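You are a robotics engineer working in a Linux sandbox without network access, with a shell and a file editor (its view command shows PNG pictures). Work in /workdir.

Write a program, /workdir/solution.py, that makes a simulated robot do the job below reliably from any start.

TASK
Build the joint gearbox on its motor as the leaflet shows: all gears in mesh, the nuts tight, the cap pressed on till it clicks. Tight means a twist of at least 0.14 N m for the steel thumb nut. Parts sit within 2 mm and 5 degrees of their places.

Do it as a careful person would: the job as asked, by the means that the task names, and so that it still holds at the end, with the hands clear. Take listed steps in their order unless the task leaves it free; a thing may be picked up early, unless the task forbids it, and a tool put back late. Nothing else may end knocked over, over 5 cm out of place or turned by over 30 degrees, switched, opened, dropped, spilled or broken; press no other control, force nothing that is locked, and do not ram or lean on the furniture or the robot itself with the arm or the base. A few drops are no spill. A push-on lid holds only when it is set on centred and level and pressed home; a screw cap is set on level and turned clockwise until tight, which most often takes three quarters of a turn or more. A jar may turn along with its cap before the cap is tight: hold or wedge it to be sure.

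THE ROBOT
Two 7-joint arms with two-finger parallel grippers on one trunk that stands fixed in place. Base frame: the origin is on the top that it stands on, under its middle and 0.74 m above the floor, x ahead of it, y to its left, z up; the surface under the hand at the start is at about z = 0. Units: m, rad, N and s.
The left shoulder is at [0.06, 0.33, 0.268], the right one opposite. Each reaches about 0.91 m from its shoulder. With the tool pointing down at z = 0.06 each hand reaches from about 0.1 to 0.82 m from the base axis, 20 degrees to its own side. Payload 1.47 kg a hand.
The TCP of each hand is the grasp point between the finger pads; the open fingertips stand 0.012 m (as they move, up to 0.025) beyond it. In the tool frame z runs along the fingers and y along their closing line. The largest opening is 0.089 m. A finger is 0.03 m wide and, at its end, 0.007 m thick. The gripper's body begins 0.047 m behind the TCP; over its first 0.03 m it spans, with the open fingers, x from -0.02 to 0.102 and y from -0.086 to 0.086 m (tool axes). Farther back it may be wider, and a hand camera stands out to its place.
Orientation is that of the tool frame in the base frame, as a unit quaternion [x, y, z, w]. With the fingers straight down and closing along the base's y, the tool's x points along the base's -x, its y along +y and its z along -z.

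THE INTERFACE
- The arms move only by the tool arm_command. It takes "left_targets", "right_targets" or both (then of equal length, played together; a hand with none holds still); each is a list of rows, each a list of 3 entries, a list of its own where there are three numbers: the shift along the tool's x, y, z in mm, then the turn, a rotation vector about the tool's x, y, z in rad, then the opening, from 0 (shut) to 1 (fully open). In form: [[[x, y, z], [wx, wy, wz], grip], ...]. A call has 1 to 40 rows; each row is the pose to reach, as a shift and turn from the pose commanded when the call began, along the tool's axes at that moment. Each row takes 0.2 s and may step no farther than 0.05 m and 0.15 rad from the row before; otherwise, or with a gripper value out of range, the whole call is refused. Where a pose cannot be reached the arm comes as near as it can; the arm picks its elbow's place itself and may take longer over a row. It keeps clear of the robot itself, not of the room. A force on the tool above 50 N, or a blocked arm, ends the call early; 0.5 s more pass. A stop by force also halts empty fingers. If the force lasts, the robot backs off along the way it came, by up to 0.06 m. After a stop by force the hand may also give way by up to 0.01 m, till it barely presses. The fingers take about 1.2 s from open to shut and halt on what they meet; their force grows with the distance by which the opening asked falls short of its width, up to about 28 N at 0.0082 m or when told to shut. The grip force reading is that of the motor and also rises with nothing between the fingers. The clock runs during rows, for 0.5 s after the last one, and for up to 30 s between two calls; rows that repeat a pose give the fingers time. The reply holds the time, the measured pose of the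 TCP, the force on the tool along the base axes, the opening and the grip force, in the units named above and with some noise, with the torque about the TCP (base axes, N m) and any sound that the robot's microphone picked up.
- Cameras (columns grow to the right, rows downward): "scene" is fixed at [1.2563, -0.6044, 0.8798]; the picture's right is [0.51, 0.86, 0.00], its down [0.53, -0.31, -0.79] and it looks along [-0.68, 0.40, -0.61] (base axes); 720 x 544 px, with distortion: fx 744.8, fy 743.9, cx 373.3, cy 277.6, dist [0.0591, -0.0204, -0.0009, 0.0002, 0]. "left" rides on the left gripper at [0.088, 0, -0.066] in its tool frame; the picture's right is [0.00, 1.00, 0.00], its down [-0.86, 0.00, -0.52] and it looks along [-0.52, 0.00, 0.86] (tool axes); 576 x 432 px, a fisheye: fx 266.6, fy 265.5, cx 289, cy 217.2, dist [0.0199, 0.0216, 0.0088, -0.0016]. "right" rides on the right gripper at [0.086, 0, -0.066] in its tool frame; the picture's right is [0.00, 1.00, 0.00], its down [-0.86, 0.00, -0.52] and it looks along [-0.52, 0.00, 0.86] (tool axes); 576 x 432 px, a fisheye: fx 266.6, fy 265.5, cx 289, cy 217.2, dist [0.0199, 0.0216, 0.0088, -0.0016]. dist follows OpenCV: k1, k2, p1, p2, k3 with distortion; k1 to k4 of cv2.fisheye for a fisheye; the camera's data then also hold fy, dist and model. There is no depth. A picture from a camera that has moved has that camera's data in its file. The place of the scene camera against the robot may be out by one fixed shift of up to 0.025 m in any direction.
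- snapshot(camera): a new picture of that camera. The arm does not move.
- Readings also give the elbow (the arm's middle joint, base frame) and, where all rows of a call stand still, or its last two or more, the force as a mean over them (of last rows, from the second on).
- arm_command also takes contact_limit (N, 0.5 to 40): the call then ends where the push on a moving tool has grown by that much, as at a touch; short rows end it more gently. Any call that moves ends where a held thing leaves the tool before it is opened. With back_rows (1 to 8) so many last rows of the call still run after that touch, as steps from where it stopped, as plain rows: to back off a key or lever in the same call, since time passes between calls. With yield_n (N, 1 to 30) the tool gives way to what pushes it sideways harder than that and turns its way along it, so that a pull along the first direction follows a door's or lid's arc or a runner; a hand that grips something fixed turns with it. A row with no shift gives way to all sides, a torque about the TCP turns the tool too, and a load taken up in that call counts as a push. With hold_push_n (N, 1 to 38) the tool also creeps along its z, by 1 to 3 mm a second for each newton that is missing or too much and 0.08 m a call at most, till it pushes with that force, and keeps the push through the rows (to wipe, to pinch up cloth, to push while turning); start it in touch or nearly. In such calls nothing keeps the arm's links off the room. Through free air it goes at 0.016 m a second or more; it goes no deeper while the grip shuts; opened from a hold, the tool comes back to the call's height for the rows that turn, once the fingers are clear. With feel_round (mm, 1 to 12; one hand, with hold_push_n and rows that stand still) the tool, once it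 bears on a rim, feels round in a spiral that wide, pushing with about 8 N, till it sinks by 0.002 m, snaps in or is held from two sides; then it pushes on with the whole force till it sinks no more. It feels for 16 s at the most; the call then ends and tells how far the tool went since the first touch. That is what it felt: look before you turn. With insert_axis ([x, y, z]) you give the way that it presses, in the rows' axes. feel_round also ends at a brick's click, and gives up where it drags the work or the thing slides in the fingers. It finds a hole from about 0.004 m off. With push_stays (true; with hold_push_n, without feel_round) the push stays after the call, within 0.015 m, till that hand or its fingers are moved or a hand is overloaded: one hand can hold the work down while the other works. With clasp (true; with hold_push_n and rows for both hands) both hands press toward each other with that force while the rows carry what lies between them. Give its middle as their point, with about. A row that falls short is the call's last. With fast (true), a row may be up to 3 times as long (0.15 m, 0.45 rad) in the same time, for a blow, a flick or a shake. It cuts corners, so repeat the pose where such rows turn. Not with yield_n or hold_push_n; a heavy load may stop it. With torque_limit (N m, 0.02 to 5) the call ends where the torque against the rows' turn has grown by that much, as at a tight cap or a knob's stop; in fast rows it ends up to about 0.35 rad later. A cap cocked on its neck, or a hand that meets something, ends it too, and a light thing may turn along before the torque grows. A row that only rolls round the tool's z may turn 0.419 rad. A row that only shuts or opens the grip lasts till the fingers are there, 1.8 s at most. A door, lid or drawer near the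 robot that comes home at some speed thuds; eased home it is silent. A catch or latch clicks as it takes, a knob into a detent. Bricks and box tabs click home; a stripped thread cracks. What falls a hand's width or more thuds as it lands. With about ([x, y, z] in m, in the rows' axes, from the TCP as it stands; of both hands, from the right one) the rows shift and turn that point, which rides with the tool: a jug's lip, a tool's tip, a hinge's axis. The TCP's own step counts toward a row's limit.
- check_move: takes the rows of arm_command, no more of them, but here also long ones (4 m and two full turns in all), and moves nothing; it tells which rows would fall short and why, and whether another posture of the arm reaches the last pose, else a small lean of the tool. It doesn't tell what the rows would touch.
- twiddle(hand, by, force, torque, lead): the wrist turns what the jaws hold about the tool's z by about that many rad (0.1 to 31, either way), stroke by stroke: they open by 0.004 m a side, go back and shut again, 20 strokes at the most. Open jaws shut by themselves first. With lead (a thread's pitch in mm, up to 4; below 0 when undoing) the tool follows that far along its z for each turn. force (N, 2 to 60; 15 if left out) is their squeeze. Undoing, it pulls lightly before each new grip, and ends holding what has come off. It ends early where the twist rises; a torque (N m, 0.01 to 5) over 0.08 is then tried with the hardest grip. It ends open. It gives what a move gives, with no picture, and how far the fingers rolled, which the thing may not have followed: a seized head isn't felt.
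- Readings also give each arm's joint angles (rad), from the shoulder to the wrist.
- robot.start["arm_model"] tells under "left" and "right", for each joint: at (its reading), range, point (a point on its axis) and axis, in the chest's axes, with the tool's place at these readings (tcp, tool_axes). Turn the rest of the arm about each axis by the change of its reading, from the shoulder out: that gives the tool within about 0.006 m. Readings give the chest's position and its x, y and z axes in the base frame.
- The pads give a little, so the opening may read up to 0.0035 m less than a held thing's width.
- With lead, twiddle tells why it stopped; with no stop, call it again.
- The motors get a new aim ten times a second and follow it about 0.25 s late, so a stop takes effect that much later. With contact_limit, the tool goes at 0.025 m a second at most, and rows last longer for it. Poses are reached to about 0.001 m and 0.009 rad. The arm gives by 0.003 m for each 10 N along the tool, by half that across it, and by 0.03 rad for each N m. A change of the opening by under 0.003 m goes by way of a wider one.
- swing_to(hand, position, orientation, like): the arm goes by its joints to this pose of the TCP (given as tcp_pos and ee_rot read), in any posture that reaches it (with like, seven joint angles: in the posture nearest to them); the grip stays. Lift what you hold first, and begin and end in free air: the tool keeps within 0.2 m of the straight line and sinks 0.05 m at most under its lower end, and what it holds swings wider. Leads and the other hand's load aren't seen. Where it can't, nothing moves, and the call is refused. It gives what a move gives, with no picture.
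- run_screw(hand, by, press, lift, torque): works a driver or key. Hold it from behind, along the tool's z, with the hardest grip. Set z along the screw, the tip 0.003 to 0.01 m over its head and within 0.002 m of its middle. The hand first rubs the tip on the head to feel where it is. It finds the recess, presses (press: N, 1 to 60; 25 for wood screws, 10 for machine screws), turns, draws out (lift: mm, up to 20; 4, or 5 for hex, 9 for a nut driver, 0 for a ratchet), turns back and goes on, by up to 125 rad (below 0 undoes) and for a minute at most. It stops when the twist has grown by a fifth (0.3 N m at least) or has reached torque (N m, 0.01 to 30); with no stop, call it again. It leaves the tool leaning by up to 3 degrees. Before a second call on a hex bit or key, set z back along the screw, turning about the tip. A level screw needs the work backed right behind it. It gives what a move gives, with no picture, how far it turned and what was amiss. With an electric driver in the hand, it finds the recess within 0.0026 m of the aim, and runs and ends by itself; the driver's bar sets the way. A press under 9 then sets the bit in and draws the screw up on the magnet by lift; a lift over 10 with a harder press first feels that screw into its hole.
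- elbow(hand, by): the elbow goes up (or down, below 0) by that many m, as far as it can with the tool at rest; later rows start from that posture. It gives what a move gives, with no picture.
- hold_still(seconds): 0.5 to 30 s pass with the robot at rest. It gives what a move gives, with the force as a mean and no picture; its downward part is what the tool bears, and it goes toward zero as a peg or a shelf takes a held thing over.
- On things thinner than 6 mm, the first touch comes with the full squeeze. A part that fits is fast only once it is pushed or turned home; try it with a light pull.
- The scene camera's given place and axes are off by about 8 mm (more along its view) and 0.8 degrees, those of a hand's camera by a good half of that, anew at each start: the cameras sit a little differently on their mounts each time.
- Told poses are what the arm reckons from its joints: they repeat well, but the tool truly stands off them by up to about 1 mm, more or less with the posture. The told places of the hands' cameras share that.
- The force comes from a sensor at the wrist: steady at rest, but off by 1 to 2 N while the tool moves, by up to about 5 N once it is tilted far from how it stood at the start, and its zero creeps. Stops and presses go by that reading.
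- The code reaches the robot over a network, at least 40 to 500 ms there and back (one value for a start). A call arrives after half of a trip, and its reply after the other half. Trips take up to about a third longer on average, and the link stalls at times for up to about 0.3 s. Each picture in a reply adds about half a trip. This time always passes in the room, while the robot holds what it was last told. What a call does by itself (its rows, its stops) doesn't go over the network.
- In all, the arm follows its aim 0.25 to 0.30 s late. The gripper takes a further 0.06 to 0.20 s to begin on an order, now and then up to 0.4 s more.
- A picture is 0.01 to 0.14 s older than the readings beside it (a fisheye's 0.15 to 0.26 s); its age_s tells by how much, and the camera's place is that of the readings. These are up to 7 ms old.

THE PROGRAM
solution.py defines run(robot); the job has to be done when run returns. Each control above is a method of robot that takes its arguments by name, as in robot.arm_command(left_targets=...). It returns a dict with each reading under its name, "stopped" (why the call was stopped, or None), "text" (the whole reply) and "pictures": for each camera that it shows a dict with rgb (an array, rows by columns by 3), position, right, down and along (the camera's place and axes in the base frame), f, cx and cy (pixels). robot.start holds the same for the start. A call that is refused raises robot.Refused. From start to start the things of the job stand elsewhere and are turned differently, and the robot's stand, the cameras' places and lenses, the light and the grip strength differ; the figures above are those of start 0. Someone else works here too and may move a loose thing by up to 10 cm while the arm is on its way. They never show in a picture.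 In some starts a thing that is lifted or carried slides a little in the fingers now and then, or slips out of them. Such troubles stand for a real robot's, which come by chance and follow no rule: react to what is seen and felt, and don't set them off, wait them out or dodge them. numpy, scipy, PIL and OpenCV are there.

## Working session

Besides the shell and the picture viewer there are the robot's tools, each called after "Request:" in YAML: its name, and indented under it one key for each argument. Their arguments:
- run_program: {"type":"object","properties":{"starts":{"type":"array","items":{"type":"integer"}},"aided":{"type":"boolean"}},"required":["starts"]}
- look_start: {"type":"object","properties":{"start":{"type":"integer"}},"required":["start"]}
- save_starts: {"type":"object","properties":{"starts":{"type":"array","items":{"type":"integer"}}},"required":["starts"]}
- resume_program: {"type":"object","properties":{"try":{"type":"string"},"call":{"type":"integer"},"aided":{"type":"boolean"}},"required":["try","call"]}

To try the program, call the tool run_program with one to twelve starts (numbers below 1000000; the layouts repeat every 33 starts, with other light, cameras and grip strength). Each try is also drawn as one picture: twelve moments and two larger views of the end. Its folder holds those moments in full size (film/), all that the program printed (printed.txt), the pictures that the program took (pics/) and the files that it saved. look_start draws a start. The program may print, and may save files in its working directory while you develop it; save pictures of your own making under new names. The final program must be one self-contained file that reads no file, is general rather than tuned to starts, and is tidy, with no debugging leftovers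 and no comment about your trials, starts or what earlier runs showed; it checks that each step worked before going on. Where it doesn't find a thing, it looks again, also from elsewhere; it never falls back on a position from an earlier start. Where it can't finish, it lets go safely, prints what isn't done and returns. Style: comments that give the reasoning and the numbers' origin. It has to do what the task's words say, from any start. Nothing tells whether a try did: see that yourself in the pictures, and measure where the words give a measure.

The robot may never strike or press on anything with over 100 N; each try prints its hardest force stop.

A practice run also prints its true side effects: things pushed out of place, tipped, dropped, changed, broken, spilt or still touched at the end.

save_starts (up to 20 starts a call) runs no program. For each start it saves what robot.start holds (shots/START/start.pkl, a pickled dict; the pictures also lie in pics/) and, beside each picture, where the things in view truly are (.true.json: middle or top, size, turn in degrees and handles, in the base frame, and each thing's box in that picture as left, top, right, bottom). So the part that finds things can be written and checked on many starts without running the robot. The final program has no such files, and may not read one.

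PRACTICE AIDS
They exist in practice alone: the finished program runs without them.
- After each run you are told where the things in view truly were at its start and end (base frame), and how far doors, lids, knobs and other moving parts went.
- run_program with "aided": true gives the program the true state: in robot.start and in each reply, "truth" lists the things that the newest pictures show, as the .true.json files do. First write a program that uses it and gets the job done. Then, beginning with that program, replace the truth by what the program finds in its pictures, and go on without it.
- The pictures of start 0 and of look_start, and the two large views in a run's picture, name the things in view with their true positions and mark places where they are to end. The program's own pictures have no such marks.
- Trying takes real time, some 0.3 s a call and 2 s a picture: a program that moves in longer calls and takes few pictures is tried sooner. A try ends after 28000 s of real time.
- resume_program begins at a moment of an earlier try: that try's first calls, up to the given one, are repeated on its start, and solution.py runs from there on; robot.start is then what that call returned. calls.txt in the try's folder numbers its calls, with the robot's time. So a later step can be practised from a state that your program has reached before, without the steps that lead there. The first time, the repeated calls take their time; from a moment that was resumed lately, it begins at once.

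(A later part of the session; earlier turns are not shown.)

```bash
cd /workdir; cat src/10_head.py src/20_camera.py src/30_arm.py
```

```text
"""Builds the joint gearbox on its motor in the leaflet's order: ring gear, three planets, sun,
carrier plate, three thumb nuts, shaft cap.

The hand cameras are calibrated on the motor itself. Each part is then found, measured from close
by, picked up, measured again in the fingers and lowered into place by feel. Free moves are planned
in joint space against a sphere model of the arms, since the robot does not keep clear of the room.
Units are m, rad and N; places are in the base frame, whose z = 0 is the table top.
"""
import itertools
from collections import namedtuple
from contextlib import suppress
from dataclasses import dataclass, replace

import cv2
import numpy as np
from scipy import ndimage
from scipy.optimize import differential_evolution, least_squares
from scipy.sparse.csgraph import dijkstra
from scipy.spatial.transform import Rotation

MM = 0.001
UP = np.array([0.0, 0.0, 1.0])
SIDES = ("left", "right")
LUMA = np.float32([0.3, 0.59, 0.11])      # the mix of red, green and blue that is sharp in a picture

# ---- The motor and the leaflet, measured in calibrated close-up pictures and by touch ----
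STUD_CIRCLE = 33.75 * MM                # gears of module 2.5: 2.5 * (12 + 15) / 2
RIM_OUTER, RIM_INNER = 66.2 * MM, 61.65 * MM
RIM_TOP, TRAY_FLOOR = 56.1 * MM, 52.0 * MM
PIN_RADIUS, SHOULDER = 5.0 * MM, 76.0 * MM          # the plain part of a stud, for the planet
THREAD_RADIUS, STUD_TOP = 3.0 * MM, 92.8 * MM
SHAFT_RADIUS, SHAFT_TOP = 4.0 * MM, 94.0 * MM
PLATE_HALF, PLATE_TOP = 70.0 * MM, 10.0 * MM        # the motor's square foot
LEAFLET_WIDTH, LEAFLET_RUN, LEAFLET_HEIGHT = 0.42, 0.175, 0.265     # a sheet that leans back
BENCH_DEPTH, BENCH_WIDTH = 0.9, 1.24                # the motor stands in the middle of its bench
THIRD = 2 * np.pi / 3

# ---- The gripper, from its description and from touching the table at several openings ----
FULL_OPENING = 0.0888
FINGER_HALF_WIDTH, FINGER_THICKNESS = 15 * MM, 7 * MM
TIP_OPENINGS = np.array([0, 8.1, 21.9, 35.9, 52.9, 88.8]) * MM
TIP_LENGTHS = np.array([24.6, 25.2, 25.4, 24.9, 22.8, 12.5]) * MM   # fingertips beyond the TCP


@dataclass(frozen=True)
class Kind:
    """A kind of part, measured like the motor. Heights count from the part's foot."""
    name: str
    radius: float
    height: float
    repeats: int        # how often its shape repeats in one turn; 0 if it is round
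    width: float        # between the pads that hold it
    tips: float         # how high the fingertips hold it
    home: float         # the height of its foot in the finished gearbox

    @property
    def period(self):
        return 2 * np.pi / max(self.repeats, 1)

    @property
    def bases(self):
        return (BLOCK.height, 0.0) if self is CARRIER else (0.0,)

    def underside(self, rise):
        """How far it reaches below its middle, if its axis has that much of an upward component."""
        drums = DRUMS.get(self, [(self.radius, 0, self.height)])
        return np.max([radius * np.sqrt(np.maximum(1 - rise ** 2, 0)) + (self.height / 2 - z) * rise
                       for radius, *ends in drums for z in ends], 0)


# Each part is held as deep as the fingers can follow it home: gears by the hub, just over the teeth;
# the ring by its wall, clear of the tray's rim; the carrier between one arm's end and the fork of
# the other two, clear of the ring; a nut by its head; the cap between the nuts.
RING = Kind("ring gear", 61 * MM, 17 * MM, 42, 11.6 * MM, 6 * MM, TRAY_FLOOR)
PLANET = Kind("planet gear", 20.8 * MM, 23 * MM, 15, 18.6 * MM, 13.5 * MM, TRAY_FLOOR)
SUN = Kind("sun gear", 17 * MM, 23 * MM, 12, 17.8 * MM, 13.5 * MM, TRAY_FLOOR)
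CARRIER = Kind("carrier plate", 46 * MM, 6 * MM, 3, 64.7 * MM, -4.5 * MM, SHOULDER)
NUT = Kind("thumb nut", 10.5 * MM, 13 * MM, 0, 21 * MM, 2 * MM, SHOULDER + CARRIER.height)
CAP = Kind("shaft cap", 9 * MM, 22 * MM, 0, 17.8 * MM, 10 * MM, SHOULDER + CARRIER.height)
BLOCK = Kind("wooden block", 16 * MM, 14 * MM, 0, 0, 0, 0)      # the carrier is laid out on it
COUNTS = {RING: 1, PLANET: 3, SUN: 1, CARRIER: 1, NUT: 3, CAP: 1}      # in the leaflet's order
TEETH = 12 * MM             # the height of a planet's or the sun's teeth; the hub is above them
CARRIER_ARM = 44.5 * MM     # from its middle to the end of an arm
RING_BORE = 50.5 * MM       # the radius at the tips of the ring's teeth
# The parts that can topple, as drums (radius, from, to) with the widest first, and their bores' radii.
DRUMS = {kind: np.array(drums) * MM for kind, drums in {
    PLANET: [(20.3, 0, 12), (9.3, 12, 23)], SUN: [(16.5, 0, 12), (8.9, 12, 23)],
    NUT: [(10.3, 5, 13), (6.2, 0, 5)], CAP: [(8.9, 0, 22)]}.items()}
BORES = {PLANET: 5.2 * MM, SUN: 4.2 * MM, NUT: 3.1 * MM, CAP: 4.2 * MM}


@dataclass(eq=False)
class Part:
    kind: Kind
    place: np.ndarray       # the middle of its foot
    angle: float = 0.0      # toward a tooth, a gap of the ring or an arm of the carrier
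    tilt: tuple = (0.0, 0.0)    # then about x and y, as a rotation vector
    trust: float = 0.0      # how clearly and from how near it was seen
    examined: bool = False  # seen from several sides, so that its height and tilt are known

    @classmethod
    def at(cls, kind, place, axes):
        hinge = np.cross(UP, axes[:, 2])
        tilt = unit(hinge + [1e-9, 0, 0]) * np.arctan2(np.linalg.norm(hinge), axes[2, 2])
        return cls(kind, place, bearing(turn(-tilt) @ axes[:, 0]), tuple(tilt[:2]))

    @classmethod
    def posed(cls, kind, pose):
        return cls(kind, pose[:3], pose[3], tuple(pose[4:]))

    @property
    def pose(self):
        return np.r_[self.place, self.angle, self.tilt]

    @property
    def axes(self):
        return turn([*self.tilt, 0]) @ turn(UP * self.angle)

    @property
    def middle(self):
        return self.place + self.axes[:, 2] * self.kind.height / 2

    @property
    def slope(self):
        return np.linalg.norm(self.tilt)

    @property
    def lowest(self):
        return self.middle[2] - self.kind.underside(np.cos(self.slope))

    @property
    def standing(self):
        """Whether it stands as it was laid out: upright on the table, or the carrier on its block."""
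        return self.slope < 0.12 and np.abs(np.subtract(self.kind.bases, self.place[2])).min() < 0.003


@dataclass
class Motor:
    middle: np.ndarray      # on the table
    square: float = 0.0     # the turn of its square foot
    stud: float = 0.0       # toward its first stud

    def seat(self, stud, z):
        """The place at height z on that stud, or on the shaft if `stud` is None."""
        return self.middle + UP * z + (0 if stud is None else STUD_CIRCLE * heading(self.stud + stud * THIRD))


class Trouble(Exception):
    """A step did not work out; the text says what was seen or felt."""


class NoWay(Trouble):
    """No way was found for a move, or the robot would not make it."""


class Lost(Trouble):
    """A part was looked for all over the bench, in vain."""


class Slip(Trouble):
    """A part left the fingers, about where `part` has it."""

    def __init__(self, part):
        super().__init__(f"the {part.kind.name} slipped out of the fingers")
        self.part = part


# ======================================= Geometry helpers =======================================

def unit(v):
    return v / np.maximum(np.linalg.norm(v, axis=-1, keepdims=True), 1e-12)


def heading(angle):
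    """The level unit vector(s) at this angle from the x axis."""
    angle = np.asarray(angle, float)
    return np.stack([np.cos(angle), np.sin(angle), np.zeros_like(angle)], -1)


def bearing(v):
    return np.arctan2(v[..., 1], v[..., 0])


def wrap(angle, period=2 * np.pi):
    return (angle + period / 2) % period - period / 2


def turn(rotvec):
    return Rotation.from_rotvec(rotvec).as_matrix()


def rotvec(matrix):
    return Rotation.from_matrix(matrix).as_rotvec()


def at_height(p, z):
    return np.array([p[0], p[1], z])


def apart(a, b):
    """The level distance between places."""
    return np.linalg.norm(np.asarray(a)[..., :2] - np.asarray(b)[..., :2], axis=-1)


def pointing_down(yaw, lean=0.0):
    """Tool axes with the camera looking toward `yaw`; a lean swings the fingertips that way too."""
    return turn(np.multiply.outer(yaw, UP)) @ np.diag([-1.0, 1.0, -1.0]) @ turn([0.0, -lean, 0.0])


def yaw_of(axes):
    """The inverse of `pointing_down`, read from the closing line, which stays level."""
    return bearing(axes[..., 1]) - np.pi / 2


def tip_length(opening):
    return float(np.interp(opening, TIP_OPENINGS, TIP_LENGTHS))


# ============================================= Pictures =============================================

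class View:
    """A picture with its camera: turns places into pixels and pixels into rays."""

    def __init__(self, picture):
        self.rgb = picture["rgb"]
        self.place = np.array(picture["position"], float)
        self.axes = turn(rotvec(np.c_[picture["right"], picture["down"], picture["along"]]))
        self.focal = np.array([picture["f"], picture.get("fy", picture["f"])])
        self.centre = np.array([picture["cx"], picture["cy"]])
        self.fisheye = picture.get("model") == "fisheye"
        k = np.array(picture.get("dist", np.zeros(5)), float)
        self.lens = np.r_[(k if self.fisheye else k[[0, 1, 4]])[::-1], 1.0]     # p1, p2: under 1 px
        self.told_axes, self.tcp = self.axes, None
        self.hand = self.posture = self.opening = None      # how it was taken, to take it again
        self.grid = np.dstack(np.meshgrid(*map(np.arange, self.rgb.shape[1::-1]))).astype(np.float32)
        off_axis = np.linalg.norm((self.grid - self.centre) / self.focal, axis=-1)
        self.known = off_axis < 1.08        # a fisheye's corners are black beyond that
        self.maps = None

    def mount(self, mount):
        """Puts a hand camera where `mount` has it: its offset from the TCP, then its small turn."""
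        self.place = self.tcp + self.told_axes @ mount[:3]
        self.axes = self.told_axes @ turn(mount[3:])

    def pixels(self, points):
        local = (points - self.place) @ self.axes
        across = np.hypot(local[..., 0], local[..., 1]) + 1e-12
        slope = np.minimum(np.arctan2(across, local[..., 2]), 1.4 if self.fisheye else 0.85)
        slope = slope if self.fisheye else np.tan(slope)
        scale = slope * np.polyval(self.lens, slope ** 2) / across
        return local[..., :2] * scale[..., None] * self.focal + self.centre

    def rays(self, pixels):
        flat = (pixels - self.centre) / self.focal
        slope = bent = np.linalg.norm(flat, axis=-1, keepdims=True) + 1e-12
        for _ in range(8):
            slope = bent / np.polyval(self.lens, slope ** 2)
        slope = slope if self.fisheye else np.arctan(slope)
        return np.concatenate([flat / bent * np.sin(slope), np.cos(slope)], -1) @ self.axes.T

    def on_level(self, pixels, z):
        """Where the pixels' rays come down to height z; far away for those that never do."""
        rays = self.rays(pixels)
        return self.place + rays * ((self.place[2] - z) / np.maximum(-rays[..., 2:], 1e-3))

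    def sample(self, image, points):
        """The float image's values at the places; NaN outside the picture."""
        pixels = self.pixels(points)
        count = pixels.size // 2
        table = np.resize(pixels.astype(np.float32), (count // 1024 + 1, 1024, 2))  # remap limits a side
        values = cv2.remap(image, table, None, cv2.INTER_LINEAR, borderValue=(np.nan,) * 4)
        return values.reshape(-1, *image.shape[2:])[:count].reshape(pixels.shape[:-1] + image.shape[2:])

    def cover(self, corners):
        """The pixels that a convex solid covers. Its edges are walked, as a fisheye bends them."""
        shares = np.linspace(0, 1, 7)[:, None, None, None]
        pixels = self.pixels(corners + shares * (corners[:, None] - corners)).reshape(-1, 2)
        mask = np.zeros(self.known.shape, np.uint8)
        return cv2.fillConvexPoly(mask, cv2.convexHull(pixels.round().astype(np.int32)), 1) > 0

    def covered(self, solids):
        return np.any([self.cover(corners) for corners in solids], 0)

    def hide_spheres(self, centres, radii):
        """Marks what lies behind these spheres as unknown. Every fourth pixel is fine enough."""
        offsets = centres - self.place
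        distances = np.linalg.norm(offsets, axis=1)
        limits = np.sqrt(np.maximum(distances ** 2 - radii ** 2, 0))
        hidden = (self.rays(self.grid[2::4, 2::4]) @ offsets.T > limits).any(-1).astype(np.uint8)
        self.known &= cv2.resize(hidden, self.known.shape[::-1], interpolation=cv2.INTER_NEAREST) == 0

    def read_colours(self):
        """Makes maps from 0 to 1 of each kind's colour, NaN where the view is blocked.

        All colours are log ratios taken against the table's in the same picture, so that light and
        colour cast drop out. Against it (green over red, blue over green, brightness) the parts
        measure: ring (+.32, +.50), carrier (-1.3, -.20), sun (-.43, -.86), planet (-.24, -.10),
        anything grey (-.20, 0), cap (-.08, 0, -1.0)."""
        logs = np.log(cv2.GaussianBlur(self.rgb.astype(np.float32), (0, 0), 0.7) + 8)
        colour = np.dstack([logs[..., 1] - logs[..., 0], logs[..., 2] - logs[..., 1], logs @ LUMA])
        lit = colour[self.known & (colour[..., 2] > np.log(45))][::7]
        lit = lit[np.abs(lit[:, 1] - np.median(lit[:, 1])) < 0.15]
        table = np.percentile(lit[:, 0], 90)            # the table is the greenest large surface
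        for _ in range(6):
            table = np.median(lit[np.abs(lit[:, 0] - table) < 0.06, 0])
        table = np.median(lit[np.abs(lit[:, 0] - table) < 0.06], 0)
        # Sheen and shadows vary over the table, so each pixel is compared with the table around it.
        plain = self.known & (np.abs(colour - table) < (0.1, 0.12, 0.9)).all(-1)
        blur = [cv2.GaussianBlur(image[::4, ::4].astype(np.float32), (0, 0), 9)
                for image in (colour * plain[..., None], plain)]
        around = (blur[0] + 0.01 * table) / (blur[1][..., None] + 0.01)
        green, blue, bright = np.moveaxis(colour - cv2.resize(around, self.known.shape[::-1]), -1, 0)

        def ramp(value, start, end):
            return np.clip((value - start) / (end - start), 0, 1)

        red, gold, not_green = ramp(green, -0.55, -0.95), ramp(blue, -0.2, -0.6), ramp(green, -0.03, -0.17)
        maps = {RING: ramp(blue, 0.1, 0.4), CARRIER: red, SUN: gold * (1 - red),
                PLANET: ramp(green + blue, -0.05, -0.35) * (1 - np.maximum(red, gold)),
                NUT: not_green * (1 - np.maximum(red, gold)) * ramp(bright, -1.1, -0.7),
                CAP: ramp(bright, -0.3, -0.9) * ramp(np.abs(blue), 0.3, 0.15) * ramp(green, -0.6, -0.4),
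                "green": green, "blue": blue, "bright": bright, "dark": -bright}
        maps["thing"] = np.maximum(not_green, maps[RING])
        self.maps = {key: np.where(self.known, image, np.nan).astype(np.float32) for key, image in maps.items()}
        return self


# ================================== The arms and the room round them ==================================

# The left arm as capsules (link, end, end, radius), seen from its shoulder with all joints at zero;
# the right arm is its mirror image. Sizes were matched to the arms' outlines in scene pictures.
ARM_CAPSULES = [
    (0, (0, 0, -.268), (0, 0, -.268), .068), (0, (0, 0, -.22), (0, 0, -.10), .050),
    (1, (0, 0, -.06), (0, .01, 0), .050),
    (2, (0, -.075, 0), (0, -.07, .08), .048), (2, (0, -.04, .12), (0, 0, .15), .047),
    (3, (0, 0, .20), (.0525, -.025, .293), .045), (3, (.0525, .02, .293), (.0525, .02, .293), .045),
    (4, (.0525, .075, .293), (-.025, .07, .37), .046), (4, (-.025, .035, .40), (-.025, 0, .43), .045),
    (5, (-.025, 0, .48), (-.025, .055, .58), .042), (5, (-.025, .055, .635), (-.025, .055, .635), .040),
    (6, (-.025, -.005, .635), (-.101, 0, .635), .043), (6, (-.101, 0, .68), (-.101, 0, .72), .040)]
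# What an arm fills however it folds away, seen from its shoulder: its column and its turning shoulder.
ARM_ROOT = [((0, 0, -.268), (0, 0, -.26), .068), ((0, 0, -.22), (0, 0, 0), .050), ((0, 0, 0), (0, 0, .08), .123)]
# The hand in tool axes: flange, body, motor box, camera stalk, camera, knuckles.
HAND_CAPSULES = [
    ((0, 0, -.15), (0, 0, -.12), .040), ((0, -.02, -.085), (0, .02, -.085), .036),
    ((-.042, 0, -.105), (-.042, 0, -.085), .024), ((.05, 0, -.105), (.07, 0, -.087), .012),
    ((.088, 0, -.07), (.088, 0, -.07), .022), ((0, -.045, -.06), (0, .045, -.06), .020)]
# The pole between the arms, in the base frame: foot, bracket, tube, head.
POLE_CAPSULES = [
    ((0, 0, 0), (0, 0, .035), .048), ((-.06, 0, .10), (.035, 0, .10), .028),
    ((0, 0, .10), (-.19, 0, .80), .022), ((-.17, -.05, .85), (-.17, .05, .85), .070)]


def spheres_along(a, b, radius):
    """Rows of (x, y, z, radius) that fill a capsule."""
    count = 1 + int(np.ceil(np.linalg.norm(np.subtract(b, a)) / radius))
    return np.c_[np.linspace(a, b, count), np.full(count, radius)]


def finger_spheres(opening):
    """Both fingers in tool axes: small spheres round the blades, larger ones for their links."""
    half, tip, r = opening / 2, tip_length(opening), FINGER_THICKNESS / 2
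    edge = FINGER_HALF_WIDTH - r
    rows = [(x, half + r, tip - back, r) for x in (-edge, 0, edge) for back in (r, 0.012)]
    rows += [(x, half + 0.007, tip - back, 0.008) for x in (-0.008, 0.008) for back in (0.026, 0.041)]
    rows += [(0, half + 0.016, tip - 0.052, 0.016), (0, half / 2 + 0.042, tip - 0.072, 0.019)]
    rows = np.array(rows)
    return np.r_[rows, rows * [1, -1, 1, 1]]


def finger_boxes(opening):
    """Corners (tool axes) of boxes round what a hand's camera sees of it: blades, their thick
    roots, the links and the body. Matched to its pictures."""
    half, tip = opening / 2, tip_length(opening)
    boxes = [((-.016, .016), (half - .0008, half + .0075), (tip - .05, tip + .001)),
             ((-.016, .016), (half, half + .013), (tip - .05, tip - .012)),
             ((-.016, .017), (half - .002, half + .023), (tip - .09, tip - .031)),
             ((-.016, .017), (half, .075), (-.07, tip - .046)), ((-.02, .03), (0, .075), (-.08, -.036))]
    corners = [np.array(list(itertools.product(*box))) for box in boxes]
    return corners + [box * [1, -1, 1] for box in corners]


class Arm:
    """Kinematics and shape of one arm. The methods take many postures at once, one to a row."""

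    def __init__(self, side, start):
        model, chest = start["arm_model"][side], np.array(start["chest position"])
        points, axes = np.array(model["point"]) + chest, unit(np.array(model["axis"]))
        tcp, tool = np.array(model["tcp"]) + chest, np.array(model["tool_axes"]).T
        for j in reversed(range(7)):        # undo each joint's reading: this gives the zero posture
            back = turn(-model["at"][j] * axes[j])
            points[j + 1:] = (points[j + 1:] - points[j]) @ back.T + points[j]
            axes[j + 1:] = axes[j + 1:] @ back.T
            tcp, tool = back @ (tcp - points[j]) + points[j], back @ tool
        self.points, self.axes, self.zero_tcp, self.zero_tool = points, axes, tcp, turn(rotvec(tool))
        self.shoulder, self.limits = points[0], np.array(model["range"])
        mirror = [1, 1 if side == "left" else -1, 1, 1]
        self.body = [(link, spheres_along(a, b, r) * mirror + np.r_[self.shoulder, 0])
                     for link, a, b, r in ARM_CAPSULES]
        self.hand = np.vstack([spheres_along(*capsule) for capsule in HAND_CAPSULES])

    def links(self, q):
        """How each of the eight links is turned and shifted from the zero posture."""
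        turns, shifts = [np.tile(np.eye(3), (len(q), 1, 1))], [np.zeros((len(q), 3))]
        for j, (point, axis) in enumerate(zip(self.points, self.axes)):
            joint = turn(q[:, j:j + 1] * axis)
            shifts.append(shifts[-1] + np.einsum("nij,nj->ni", turns[-1], point - joint @ point))
            turns.append(turns[-1] @ joint)
        return turns, shifts

    def tool(self, q):
        turns, shifts = self.links(np.atleast_2d(q))
        return turns[7] @ self.zero_tcp + shifts[7], turns[7] @ self.zero_tool

    def spheres(self, q, opening, load=None):
        """Centres, radii and link numbers of the arm's spheres; 8 marks fingers and `load`."""
        turns, shifts = self.links(np.atleast_2d(q))
        ends = finger_spheres(opening) if load is None else np.r_[finger_spheres(opening), load]
        groups = self.body + [(link, np.c_[s[:, :3] @ self.zero_tool.T + self.zero_tcp, s[:, 3]])
                              for link, s in ((7, self.hand), (8, ends))]
        centres = [s[:, :3] @ turns[min(link, 7)].transpose(0, 2, 1) + shifts[min(link, 7)][:, None]
                   for link, s in groups]
        return (np.concatenate(centres, 1), np.concatenate([s[:, 3] for _, s in groups]),
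                np.concatenate([np.full(len(s), link) for link, s in groups]))

    def guess(self, places, swivel):
        """Elbow-up postures that face the places, to start `solve` from."""
        q = np.tile([0.0, 0.4, 0.0, 1.9, 0.0, 0.9, 0.0], (len(places), 1))
        q[:, 0] = bearing(places - self.shoulder) * self.axes[0, 2] - 0.8 * swivel
        q[:, 2] = swivel
        return q

    def folded(self):
        """Postures with the hand high and near the shoulder, all round its front half."""
        spans = [(0.19, 0.46), (0.28, 0.34), (0.28, 0.44), (0.42, 0.34), (0.42, 0.44)]
        angles, radii, heights, swivels = np.array([
            (angle, *span, swivel) for angle in np.radians(np.arange(-120, 121, 15))
            for span in spans for swivel in (0.0, 0.7, -0.7)]).T
        places = at_height(self.shoulder, 0) + heading(angles) * radii[:, None] + np.outer(heights, UP)
        q, good = self.solve(places, pointing_down(angles + np.pi), self.guess(places, swivels))
        return q[good]

    def solve(self, places, axes, seed):
        """Postures for the tool poses, and which are valid. Joint 3 stays as in the seed: that
        fixes the elbow, the arm's one spare freedom."""
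        q, free = np.array(seed, float), [0, 1, 3, 4, 5, 6]
        for _ in range(30):
            turns, shifts = self.links(q)
            tcp, tool = turns[7] @ self.zero_tcp + shifts[7], turns[7] @ self.zero_tool
            roll = np.einsum("nji,njk->nik", tool, axes)       # joint 7 alone takes up the roll
            q[:, 6] += self.axes[6, 2] * np.arctan2(roll[:, 1, 0] - roll[:, 0, 1], roll[:, 0, 0] + roll[:, 1, 1])
            miss = np.c_[places - tcp, 0.3 * np.cross(tool[:, :, 2], axes[:, :, 2])]
            if np.abs(miss).max() < 2e-5:
                break
            spin = np.stack([turns[j] @ self.axes[j] for j in free], -1)
            lever = np.stack([tcp - turns[j] @ self.points[j] - shifts[j] for j in free], -1)
            jacobian = np.concatenate([np.cross(spin, lever, axis=1), 0.3 * spin], 1)
            across = jacobian.transpose(0, 2, 1)
            step = np.linalg.solve(across @ jacobian + 2e-4 * np.eye(6), across @ miss[..., None])[..., 0]
            q[:, free] += step / np.maximum(1, np.abs(step).max(1, keepdims=True) / 0.5)
        q[:, 0::2] = wrap(q[:, 0::2])
        inside = ((q > self.limits[:, 0] + 0.12) & (q < self.limits[:, 1] - 0.12)).all(1)
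        bent = q[:, 3] > 0.60       # the elbow is straight at 0.40; near there it can't follow a line
        return q, (np.abs(miss).max(1) < 5e-4) & inside & bent


class Room:
    """What the arms must stay clear of."""

    def __init__(self):
        self.motor = None       # a Motor
        self.leaflet = None     # (middle of its lower edge, level direction in which it leans)
        self.wall = None        # (level direction toward it, its distance from the origin)
        self.doubt = 0.0        # how far these three may be off
        self.parts = []         # what lies loose on the table

    def distance(self, points):
        """From each point to the nearest of wall, leaflet, motor and pole."""
        z = points[..., 2]
        foot, back = self.leaflet
        along, behind = (points - foot) @ np.cross(UP, back), (points - foot) @ back
        face = (z * LEAFLET_RUN - behind * LEAFLET_HEIGHT) / np.hypot(LEAFLET_RUN, LEAFLET_HEIGHT)
        profile = np.max([face, z - LEAFLET_HEIGHT, -behind, behind - LEAFLET_RUN - 0.02], 0)
        square = np.abs((points - self.motor.middle) @ turn(UP * self.motor.square))[..., :2].max(-1)
        radial = apart(points, self.motor.middle)
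        gaps = [self.wall[1] - points @ self.wall[0],
                outside(profile, np.abs(along) - LEAFLET_WIDTH / 2),
                outside(square - PLATE_HALF, z - PLATE_TOP),
                outside(radial - RIM_OUTER, z - TRAY_FLOOR - RING.height),
                outside(radial - CARRIER.radius, z - NUT.home - NUT.height)]
        pole = [capsule_distance(points, *capsule) for capsule in POLE_CAPSULES]
        return np.minimum(np.min(gaps, 0) - self.doubt, np.min(pole, 0))

    def solids(self):
        """Corners of convex hulls round the motor's foot, its body and the leaflet, a little large."""
        foot, back = self.leaflet
        plate = (PLATE_HALF + 0.003) * np.sqrt(2) * heading(self.motor.square + np.pi / 4 + np.arange(4) * np.pi / 2)
        drum = (RIM_OUTER + 0.003) * heading(np.arange(12) * np.pi / 6)
        profile = [(-0.008, 0), (LEAFLET_RUN, LEAFLET_HEIGHT + 0.012), (LEAFLET_RUN + 0.05, 0)]
        sheet = [foot + run * back + z * UP + side * (LEAFLET_WIDTH / 2 + 0.008) * np.cross(UP, back)
                 for run, z in profile for side in (-1, 1)]
        return [self.motor.middle + np.r_[plate, plate + UP * PLATE_TOP],
                self.motor.middle + np.r_[drum, drum + UP * SHOULDER, drum * 0.7 + UP * 0.1], np.array(sheet)]

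    def part_distance(self, points, but=None):
        """From each point to the nearest loose part, each taken as a drum."""
        gaps = [outside(apart(points, part.middle) - part.kind.radius,
                        points[..., 2] - part.middle[2] - part.kind.height / 2)
                for part in self.parts if part is not but]
        return np.min(gaps + [np.ones(points.shape[:-1])], 0)


def outside(a, b):
    """Distance to a solid bounded in two crossed directions, from the distances beyond each bound."""
    return np.hypot(np.maximum(a, 0), np.maximum(b, 0)) + np.minimum(np.maximum(a, b), 0)


def capsule_distance(points, a, b, radius):
    offset, span = points - a, np.subtract(b, a)
    share = np.clip(offset @ span / (span @ span), 0, 1)
    return np.linalg.norm(offset - share[..., None] * span, axis=-1) - radius


def sphere_distance(points, centres, radii):
    """From each point to the nearest of these spheres."""
    squares = ((points ** 2).sum(-1)[..., None] + (centres ** 2).sum(-1)[..., None, :]
               - 2 * points @ np.swapaxes(centres, -1, -2))
    return (np.sqrt(np.maximum(squares, 0)) - radii).min(-1)
```

```bash
cd /workdir; cat src/40_hand.py
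```

```text
# ============================================== Moving ==============================================

# Clearances for the arm's links, the hand and the fingers: on the way, and when working on a part.
TRAVEL_MARGINS, WORK_MARGINS = (0.02, 0.02, 0.02), (0.015, 0.006, 0.002)
JOINT_WEIGHTS = np.array([1.0, 1.0, 0.8, 0.8, 0.4, 0.4, 0.15])      # roughly what each joint sweeps
ROW_TURN = 0.14                                                     # just under a row's limit
SWIVELS = (0.0, 0.6, -0.6, 1.2, -1.2)                               # values to try for joint 3


Reach = namedtuple("Reach", "hand cost index place axes posture")     # the posture is above the place
Hold = namedtuple("Hold", "kind place axes")                          # a part's pose in tool axes


class Hand:
    """One arm with its gripper and camera."""

    def __init__(self, robot, side, room):
        self.robot, self.side, self.room, self.arm = robot, side, room, Arm(side, robot.start)
        self.other = None
        self.read(robot.start)
        self.aim, self.jaws = (self.place, self.axes), self.width   # what was last commanded
        self.held = None        # a Hold
        self.motor = None       # the motor as this arm's own reckoning has it
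        self.sounds = ""
        self.dead_ends = []     # postures to which no way was found from here
        self.folded = self.arm.folded()
        view = View(robot.start["pictures"][side])
        self.mount = self.told_mount = np.r_[(view.place - self.place) @ view.axes, np.zeros(3)]

    # ---- Readings ----

    def read(self, reply):
        self.place = np.array(reply[self.side + "_tcp_pos"])
        self.axes = Rotation.from_quat(reply[self.side + "_ee_rot"]).as_matrix()
        self.q = np.array(reply[self.side + "_joint angles"])
        self.width = reply[self.side + "_grip_width"]

    def call(self, control, **arguments):
        try:
            reply = control(**arguments)
        except self.robot.Refused as refusal:
            raise NoWay(f"the robot refused a move: {refusal}") from refusal
        self.read(reply)
        self.sounds += str(reply.get("heard", ""))
        if self.held and ("left the tool" in (reply["stopped"] or "") or self.width < RING.width / 2):
            part, self.held, self.aim = self.holding(), None, (self.place, self.axes)
            raise Slip(part)
        return reply

    def hold(self, part):
        self.held = Hold(part.kind, (part.place - self.place) @ self.axes, self.axes.T @ part.axes)

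    def holding(self):
        return Part.at(self.held.kind, self.place + self.axes @ self.held.place, self.axes @ self.held.axes)

    def shape(self, q=None, opening=None):
        """The spheres of the arm and of what it holds."""
        load = None
        if self.held is not None:
            kind, size = self.held.kind, max(self.held.kind.height / 2, 0.012)
            centres = max(kind.radius - size, 0) * heading(np.arange(8) * np.pi / 4) + UP * kind.height / 2
            load = np.c_[self.held.place + centres @ self.held.axes.T, [size] * 8]
        return self.arm.spheres(self.q if q is None else q, opening or max(self.width, self.jaws), load)

    def view(self, picture, own=True):
        """A picture of this hand's camera (or of the scene's), with the robot masked out of it."""
        view = View(picture)
        centres, radii, links = (np.concatenate([a[0] if a.ndim > 1 else a for a in pair])
                                 for pair in zip(self.shape(), self.other.shape()))
        keep = np.ones(len(radii), bool)
        if own:
            view.tcp, view.hand, view.posture, view.opening = self.place, self, self.q, self.jaws
            view.mount(self.mount)
            keep[:len(self.shape()[1])] = self.shape()[2] < 6
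            view.known &= ~view.covered(self.place + corners @ self.axes.T for corners in finger_boxes(self.width))
        pole = np.vstack([spheres_along(*capsule) for capsule in POLE_CAPSULES])
        view.hide_spheres(np.r_[centres[keep], pole[:, :3]], np.r_[radii[keep] + 0.008, pole[:, 3] + 0.004])
        return view.read_colours()

    def look(self):
        """A fisheye's picture is up to 0.26 s old, so the arm rests before it."""
        self.call(self.robot.hold_still, seconds=0.5)
        return self.view(self.robot.snapshot(camera=self.side)["pictures"][self.side])

    # ---- Straight moves ----

    def line(self, place, axes, step, rest=0):
        """Tool poses along a line from the commanded one, and `rest` more at its end."""
        shift, spin = place - self.aim[0], rotvec(self.aim[1].T @ axes)
        count = np.ceil(max(1, np.linalg.norm(shift) / step, np.linalg.norm(spin) / ROW_TURN))
        count = int(min(count, 40 - rest))
        shares = np.minimum(np.arange(1, count + rest + 1) / count, 1)[:, None]
        return self.aim[0] + shares * shift, self.aim[1] @ turn(shares * spin)

    def rows(self, places, axes):
        shifts, spins = (places - self.aim[0]) @ self.aim[1] / MM, rotvec(self.aim[1].T @ axes)
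        grip = float(np.clip(self.jaws / FULL_OPENING, 0, 1))
        return {self.side + "_targets": [[shift, spin, grip] for shift, spin in zip(shifts.tolist(), spins.tolist())]}

    def play(self, places, axes, **options):
        """One call through these tool poses. Returns why it stopped early, or ""."""
        stopped = self.call(self.robot.arm_command, **self.rows(places, axes), **options)["stopped"] or ""
        # Stops, pushes and short rows move the commanded pose; the measured one then stands for it.
        arrived = not stopped and self.is_at(places[-1], axes[-1])
        self.aim = (places[-1], axes[-1]) if arrived else (self.place, self.axes)
        return stopped

    def move(self, place=None, axes=None, step=0.025, rest=0, **options):
        place = self.aim[0] if place is None else place
        axes = self.aim[1] if axes is None else axes
        return self.play(*self.line(place, axes, step, rest), **options)

    def is_at(self, place, axes):
        """Within what the arm is said to reach: about 1 mm and 0.009 rad."""
        return np.linalg.norm(self.place - place) < 1.6 * MM and np.linalg.norm(rotvec(self.axes.T @ axes)) < 0.014

    def go(self, place, axes=None, **options):
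        """Moves along a line and makes sure that the hand arrives, or all but."""
        axes = self.aim[1] if axes is None else axes
        for _ in range(3):
            stopped = self.move(place, axes, **options)
            if stopped or self.is_at(place, axes):
                break
        short = np.linalg.norm(self.place - place)
        if short > (0.0016 if stopped else 0.004):
            raise Trouble(f"the {self.side} hand stopped {short / MM:.0f} mm short")

    def lower(self, place, axes, gap, limit):
        """Comes straight down to a pose, by feel over the last `gap`. The joints stick a little, so
        what the hand misses by on the way down is taken off the aim. Returns how high it stopped."""
        self.go(place + UP * gap, axes)
        miss = (self.place - self.aim[0]) * [1, 1, 0]
        self.move(place - miss, self.aim[1] @ self.axes.T @ axes, step=0.002, contact_limit=limit)
        return self.place[2] - place[2]

    def wiggle(self, angle):
        """Turns the held part that far each way about its own axis and back, under a light push."""
        turns = angle * np.sin(np.linspace(0, 2 * np.pi, 25)[1:])
        self.call(self.robot.arm_command, hold_push_n=3, about=self.held.place.tolist(),
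                  **{self.side + "_targets": [[[0, 0, 0], [0, 0, float(t)], 0.0] for t in turns]})
        self.aim = (self.place, self.axes)

    def twiddle(self, **options):
        reply = self.call(self.robot.twiddle, hand=self.side, **options)
        self.aim, self.jaws = (self.place, self.axes), self.width
        return reply

    def can_go(self, place, axes):
        return "fall short" not in self.robot.check_move(**self.rows(*self.line(place, axes, 0.025)))["text"]

    def grip(self, opening):
        self.jaws = opening
        self.move(rest=1)

    # ---- Planned moves ----

    def slack(self, q, work=False, but=None, opening=None):
        """For each posture and sphere, the clearance beyond its margin. On the way the table counts
        as high as the tallest part, for any that nobody has seen; at work only the known ones do,
        `but` for the part or the motor that the fingers are meant to touch."""
        centres, radii, links = self.shape(q, opening)
        outer, inner = links >= 6, links <= 2
        gaps = self.room.distance(centres)
        if work:
            floor = np.where(links == 8, np.inf, centres[..., 2])
            gaps = np.min([gaps, floor, self.room.part_distance(centres, but)], 0)
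            if but is self.room.motor:
                gaps[:, links == 8] = np.inf
        else:
            gaps = np.minimum(gaps, centres[..., 2] - PLANET.height)
        for capsule in ARM_ROOT:
            gaps = np.minimum(gaps, capsule_distance(centres - self.other.arm.shoulder, *capsule))
        own = sphere_distance(centres[:, outer], centres[:, inner], radii[inner])
        gaps[:, outer] = np.minimum(gaps[:, outer], own)
        margins = np.array(WORK_MARGINS if work else TRAVEL_MARGINS)[np.clip(links - 6, 0, 2)]
        return (gaps - radii - margins)[:, links >= 2]

    def reach(self, places, axes, rise=0.0, but=None, extra=0.0, opening=None):
        """The best of several tool poses, or None. The hand must be free to come straight down to
        it from `rise` above. Costs: the caller's `extra`, a swung elbow, a long way, a tight spot
        and a wrist near its stop."""
        for swivels in (SWIVELS[:1], SWIVELS[1:]):
            index = np.tile(np.arange(len(places)), len(swivels))
            seed = self.arm.guess(places[index], np.repeat(swivels, len(places)))
            upper, good = self.arm.solve(places[index] + UP * rise, axes[index], seed)
            index, upper = index[good], upper[good]
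            if not len(index):
                continue
            lower, good = self.arm.solve(places[index], axes[index], upper)
            slack = np.minimum(self.slack(lower, True, but, opening), self.slack(upper, True, None, opening)).min(1)
            cost = (np.broadcast_to(extra, len(places))[index] + np.abs(upper[:, 2])
                    + 0.5 * np.linalg.norm((upper - self.q) * JOINT_WEIGHTS, axis=1)
                    + 40 * np.maximum(0.015 - slack, 0) + np.maximum(np.abs(upper[:, 6]) - 2.5, 0))
            for posture in self.dead_ends:
                cost[np.abs(upper - posture)[:, :6].max(1) < 0.2] = np.inf
            cost[~good | (slack < 0) | (np.abs(lower - upper).max(1) > 1.0)] = np.inf
            if np.isfinite(cost.min()):
                best = cost.argmin()
                return Reach(self, cost[best], index[best], places[index[best]], axes[index[best]], upper[best])
        return None

    def detours(self, ends):
        """Postures to pass through: the ends raised or with the elbow swung, and the folded ones."""
        found = [self.folded[self.folded[:, 2] == 0]]
        for q, far in (ends, ends[::-1]):
            place, axes = self.arm.tool(q)
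            grid = np.array(list(itertools.product((0.0, 0.03, 0.07, 0.13, 0.22), (0.0, 0.5, 1.0))))
            seed = np.tile(q, (len(grid), 1))
            seed[:, 0], seed[:, 2] = q[0] + 0.8 * grid[:, 1] * q[2], q[2] * (1 - grid[:, 1])
            raised, good = self.arm.solve(place + UP * grid[:, :1], np.repeat(axes, len(grid), 0), seed)
            found += [raised[good], np.c_[raised[good, :6], np.full(good.sum(), far[6])]]
        return np.unique(np.vstack(found).round(2), axis=0)

    def route(self, goal, mind_other):
        """A chain of postures from here to `goal`, with free straight joint moves between them."""
        theirs, their_radii, _ = self.other.shape()

        def slack(q):
            result = self.slack(q)
            if mind_other:
                centres, radii, links = self.shape(q)
                result = np.minimum(result, (sphere_distance(centres, theirs[0], their_radii) - radii - 0.02)[:, links >= 2])
            return result

        # Where an end is already tight, each sphere must only come no nearer than it is there.
        ends = np.array([self.q, goal])
        least = np.minimum(slack(ends).min(0) - 0.002, 0)
        if (slack(between(*ends)) >= least).all():
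            return ends
        nodes = self.detours(ends)
        nodes = np.vstack([ends, nodes[(slack(nodes) >= least).all(1)]])
        spans, free = np.linalg.norm((nodes[:, None] - nodes) * JOINT_WEIGHTS, axis=-1), set()
        for attempt in range(600):      # few long legs if possible; short ones are likelier to be free
            lengths, before = dijkstra(0.3 + spans ** (1 + attempt // 60), indices=1, return_predecessors=True)
            if np.isinf(lengths[0]):
                break
            chain = [0]
            while chain[-1] != 1:
                chain.append(before[chain[-1]])
            for a, b in zip(chain, chain[1:]):
                if (a, b) not in free and not (slack(between(nodes[a], nodes[b])) >= least).all():
                    spans[a, b] = spans[b, a] = np.inf
                    break
                free.add((a, b))
            else:
                return nodes[chain]
        raise NoWay(f"no free way was found for the {self.side} arm")

    def swing(self, q):
        (place,), (axes,) = self.arm.tool(q)
        reply = self.call(self.robot.swing_to, hand=self.side, position=place.tolist(),
                          orientation=Rotation.from_matrix(axes).as_quat().tolist(), like=q.tolist())
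        self.aim = (place, axes) if self.is_at(place, axes) else (self.place, self.axes)
        if reply["stopped"] or np.linalg.norm(self.place - place) > 0.01:
            raise Trouble(f"the {self.side} arm did not finish a swing: {reply['stopped']}")

    def follow(self, chain):
        """Swings along the chain in pieces short enough that the robot takes them as they are."""
        for a, b in zip(chain, chain[1:]):
            for q in np.linspace(a, b, 2 + int(np.abs(b - a)[:4].max() / 0.9))[1:]:
                self.swing(q)

    def glide(self, chain):
        """Follows the chain at 0.1 m/s, as a swing would fling a part that comes loose. Rows leave
        the elbow to the robot, so between calls it is put back if it has strayed."""
        postures = np.vstack([between(a, b) for a, b in zip(chain, chain[1:])])
        places, axes = self.arm.tool(postures)
        steps = np.max([np.linalg.norm(np.diff(places, axis=0), axis=1) / 0.02,
                        np.linalg.norm(rotvec(axes[:-1].transpose(0, 2, 1) @ axes[1:]), axis=1) / (0.9 * ROW_TURN),
                        np.abs(np.diff(postures[:, 2])) / 0.04], 0)
        progress = np.r_[0, np.cumsum(steps + 1e-6)]
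        marks = np.linspace(0, progress[-1], 2 + int(progress[-1]))[1:]
        postures = np.transpose([np.interp(marks, progress, joint) for joint in postures.T])
        for some in np.array_split(postures, 1 + len(postures) // 13):
            stopped = self.play(*self.arm.tool(some))
            if stopped:
                raise Trouble(f"the {self.side} arm was stopped on its way: {stopped}")
            note("glide", len(some), self.q - some[-1], "%.2f" % np.linalg.norm((self.q - some[-1]) * JOINT_WEIGHTS))
            if np.linalg.norm((self.q - some[-1]) * JOINT_WEIGHTS) > 0.25:
                self.swing(some[-1])

    def travel(self, goal):
        """Goes to a posture, after the other arm has made way if it must."""
        try:
            chain = self.route(goal, mind_other=False)
            swept = np.vstack([between(a, b)[::3] for a, b in zip(chain, chain[1:])] + [goal])
            centres, radii, links = self.shape(swept)
            keep = (links >= 3) & (radii > 0.015)
            self.other.make_way(centres[:, keep].reshape(-1, 3), np.tile(radii[keep], len(swept)))
            self.set_out(goal)
        except NoWay:
            self.dead_ends.append(goal)
            raise
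        self.dead_ends, self.other.dead_ends = [], []

    def set_out(self, goal):
        """Where the robot refuses, it may want more free air round the hand than this plan does."""
        go_along, chain = self.glide if self.held else self.follow, self.route(goal, mind_other=True)
        try:
            go_along(chain)
        except NoWay:
            self.move(at_height(self.place, np.clip(0.22, self.place[2], self.place[2] + 0.07)))
            go_along(self.route(goal, mind_other=True))

    def make_way(self, centres, radii):
        """Folds the arm away from these spheres. The robot steers an elbow off the other arm from
        about 0.1 m on, which would spoil the planned postures."""
        options = np.vstack([self.q, self.folded])
        options = options[np.r_[True, self.slack(self.folded).min(1) > 0]]
        mine, my_radii, links = self.shape(options)
        if (sphere_distance(mine[0], centres, radii) - my_radii)[links >= 3].min() > 0.1:
            return
        gaps = np.array([sphere_distance(one, centres, radii) for one in mine]) - my_radii
        gaps = np.stack([gaps[:, links == link].min(1) for link in range(3, 9)], 1)
        cost = 100 * (np.maximum(0.2 - gaps, 0) ** 2).sum(1) + np.linalg.norm((options - self.q) * JOINT_WEIGHTS, axis=1) / 10
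        better = np.flatnonzero(cost < cost[0] - 0.2)
        least = min(self.slack(self.q).min(), 0) - 0.002
        roundabout = [self.slack(between(self.q, options[i])[::3]).min() < least for i in better]
        for best in better[np.argsort(cost[better] + roundabout)[:8]]:
            with suppress(NoWay):
                return self.set_out(options[best])


def between(a, b):
    """Postures along a straight joint move, so close that no sphere jumps more than about 25 mm."""
    return np.linspace(a, b, 2 + int(np.linalg.norm((b - a) * JOINT_WEIGHTS) / 0.03))
```

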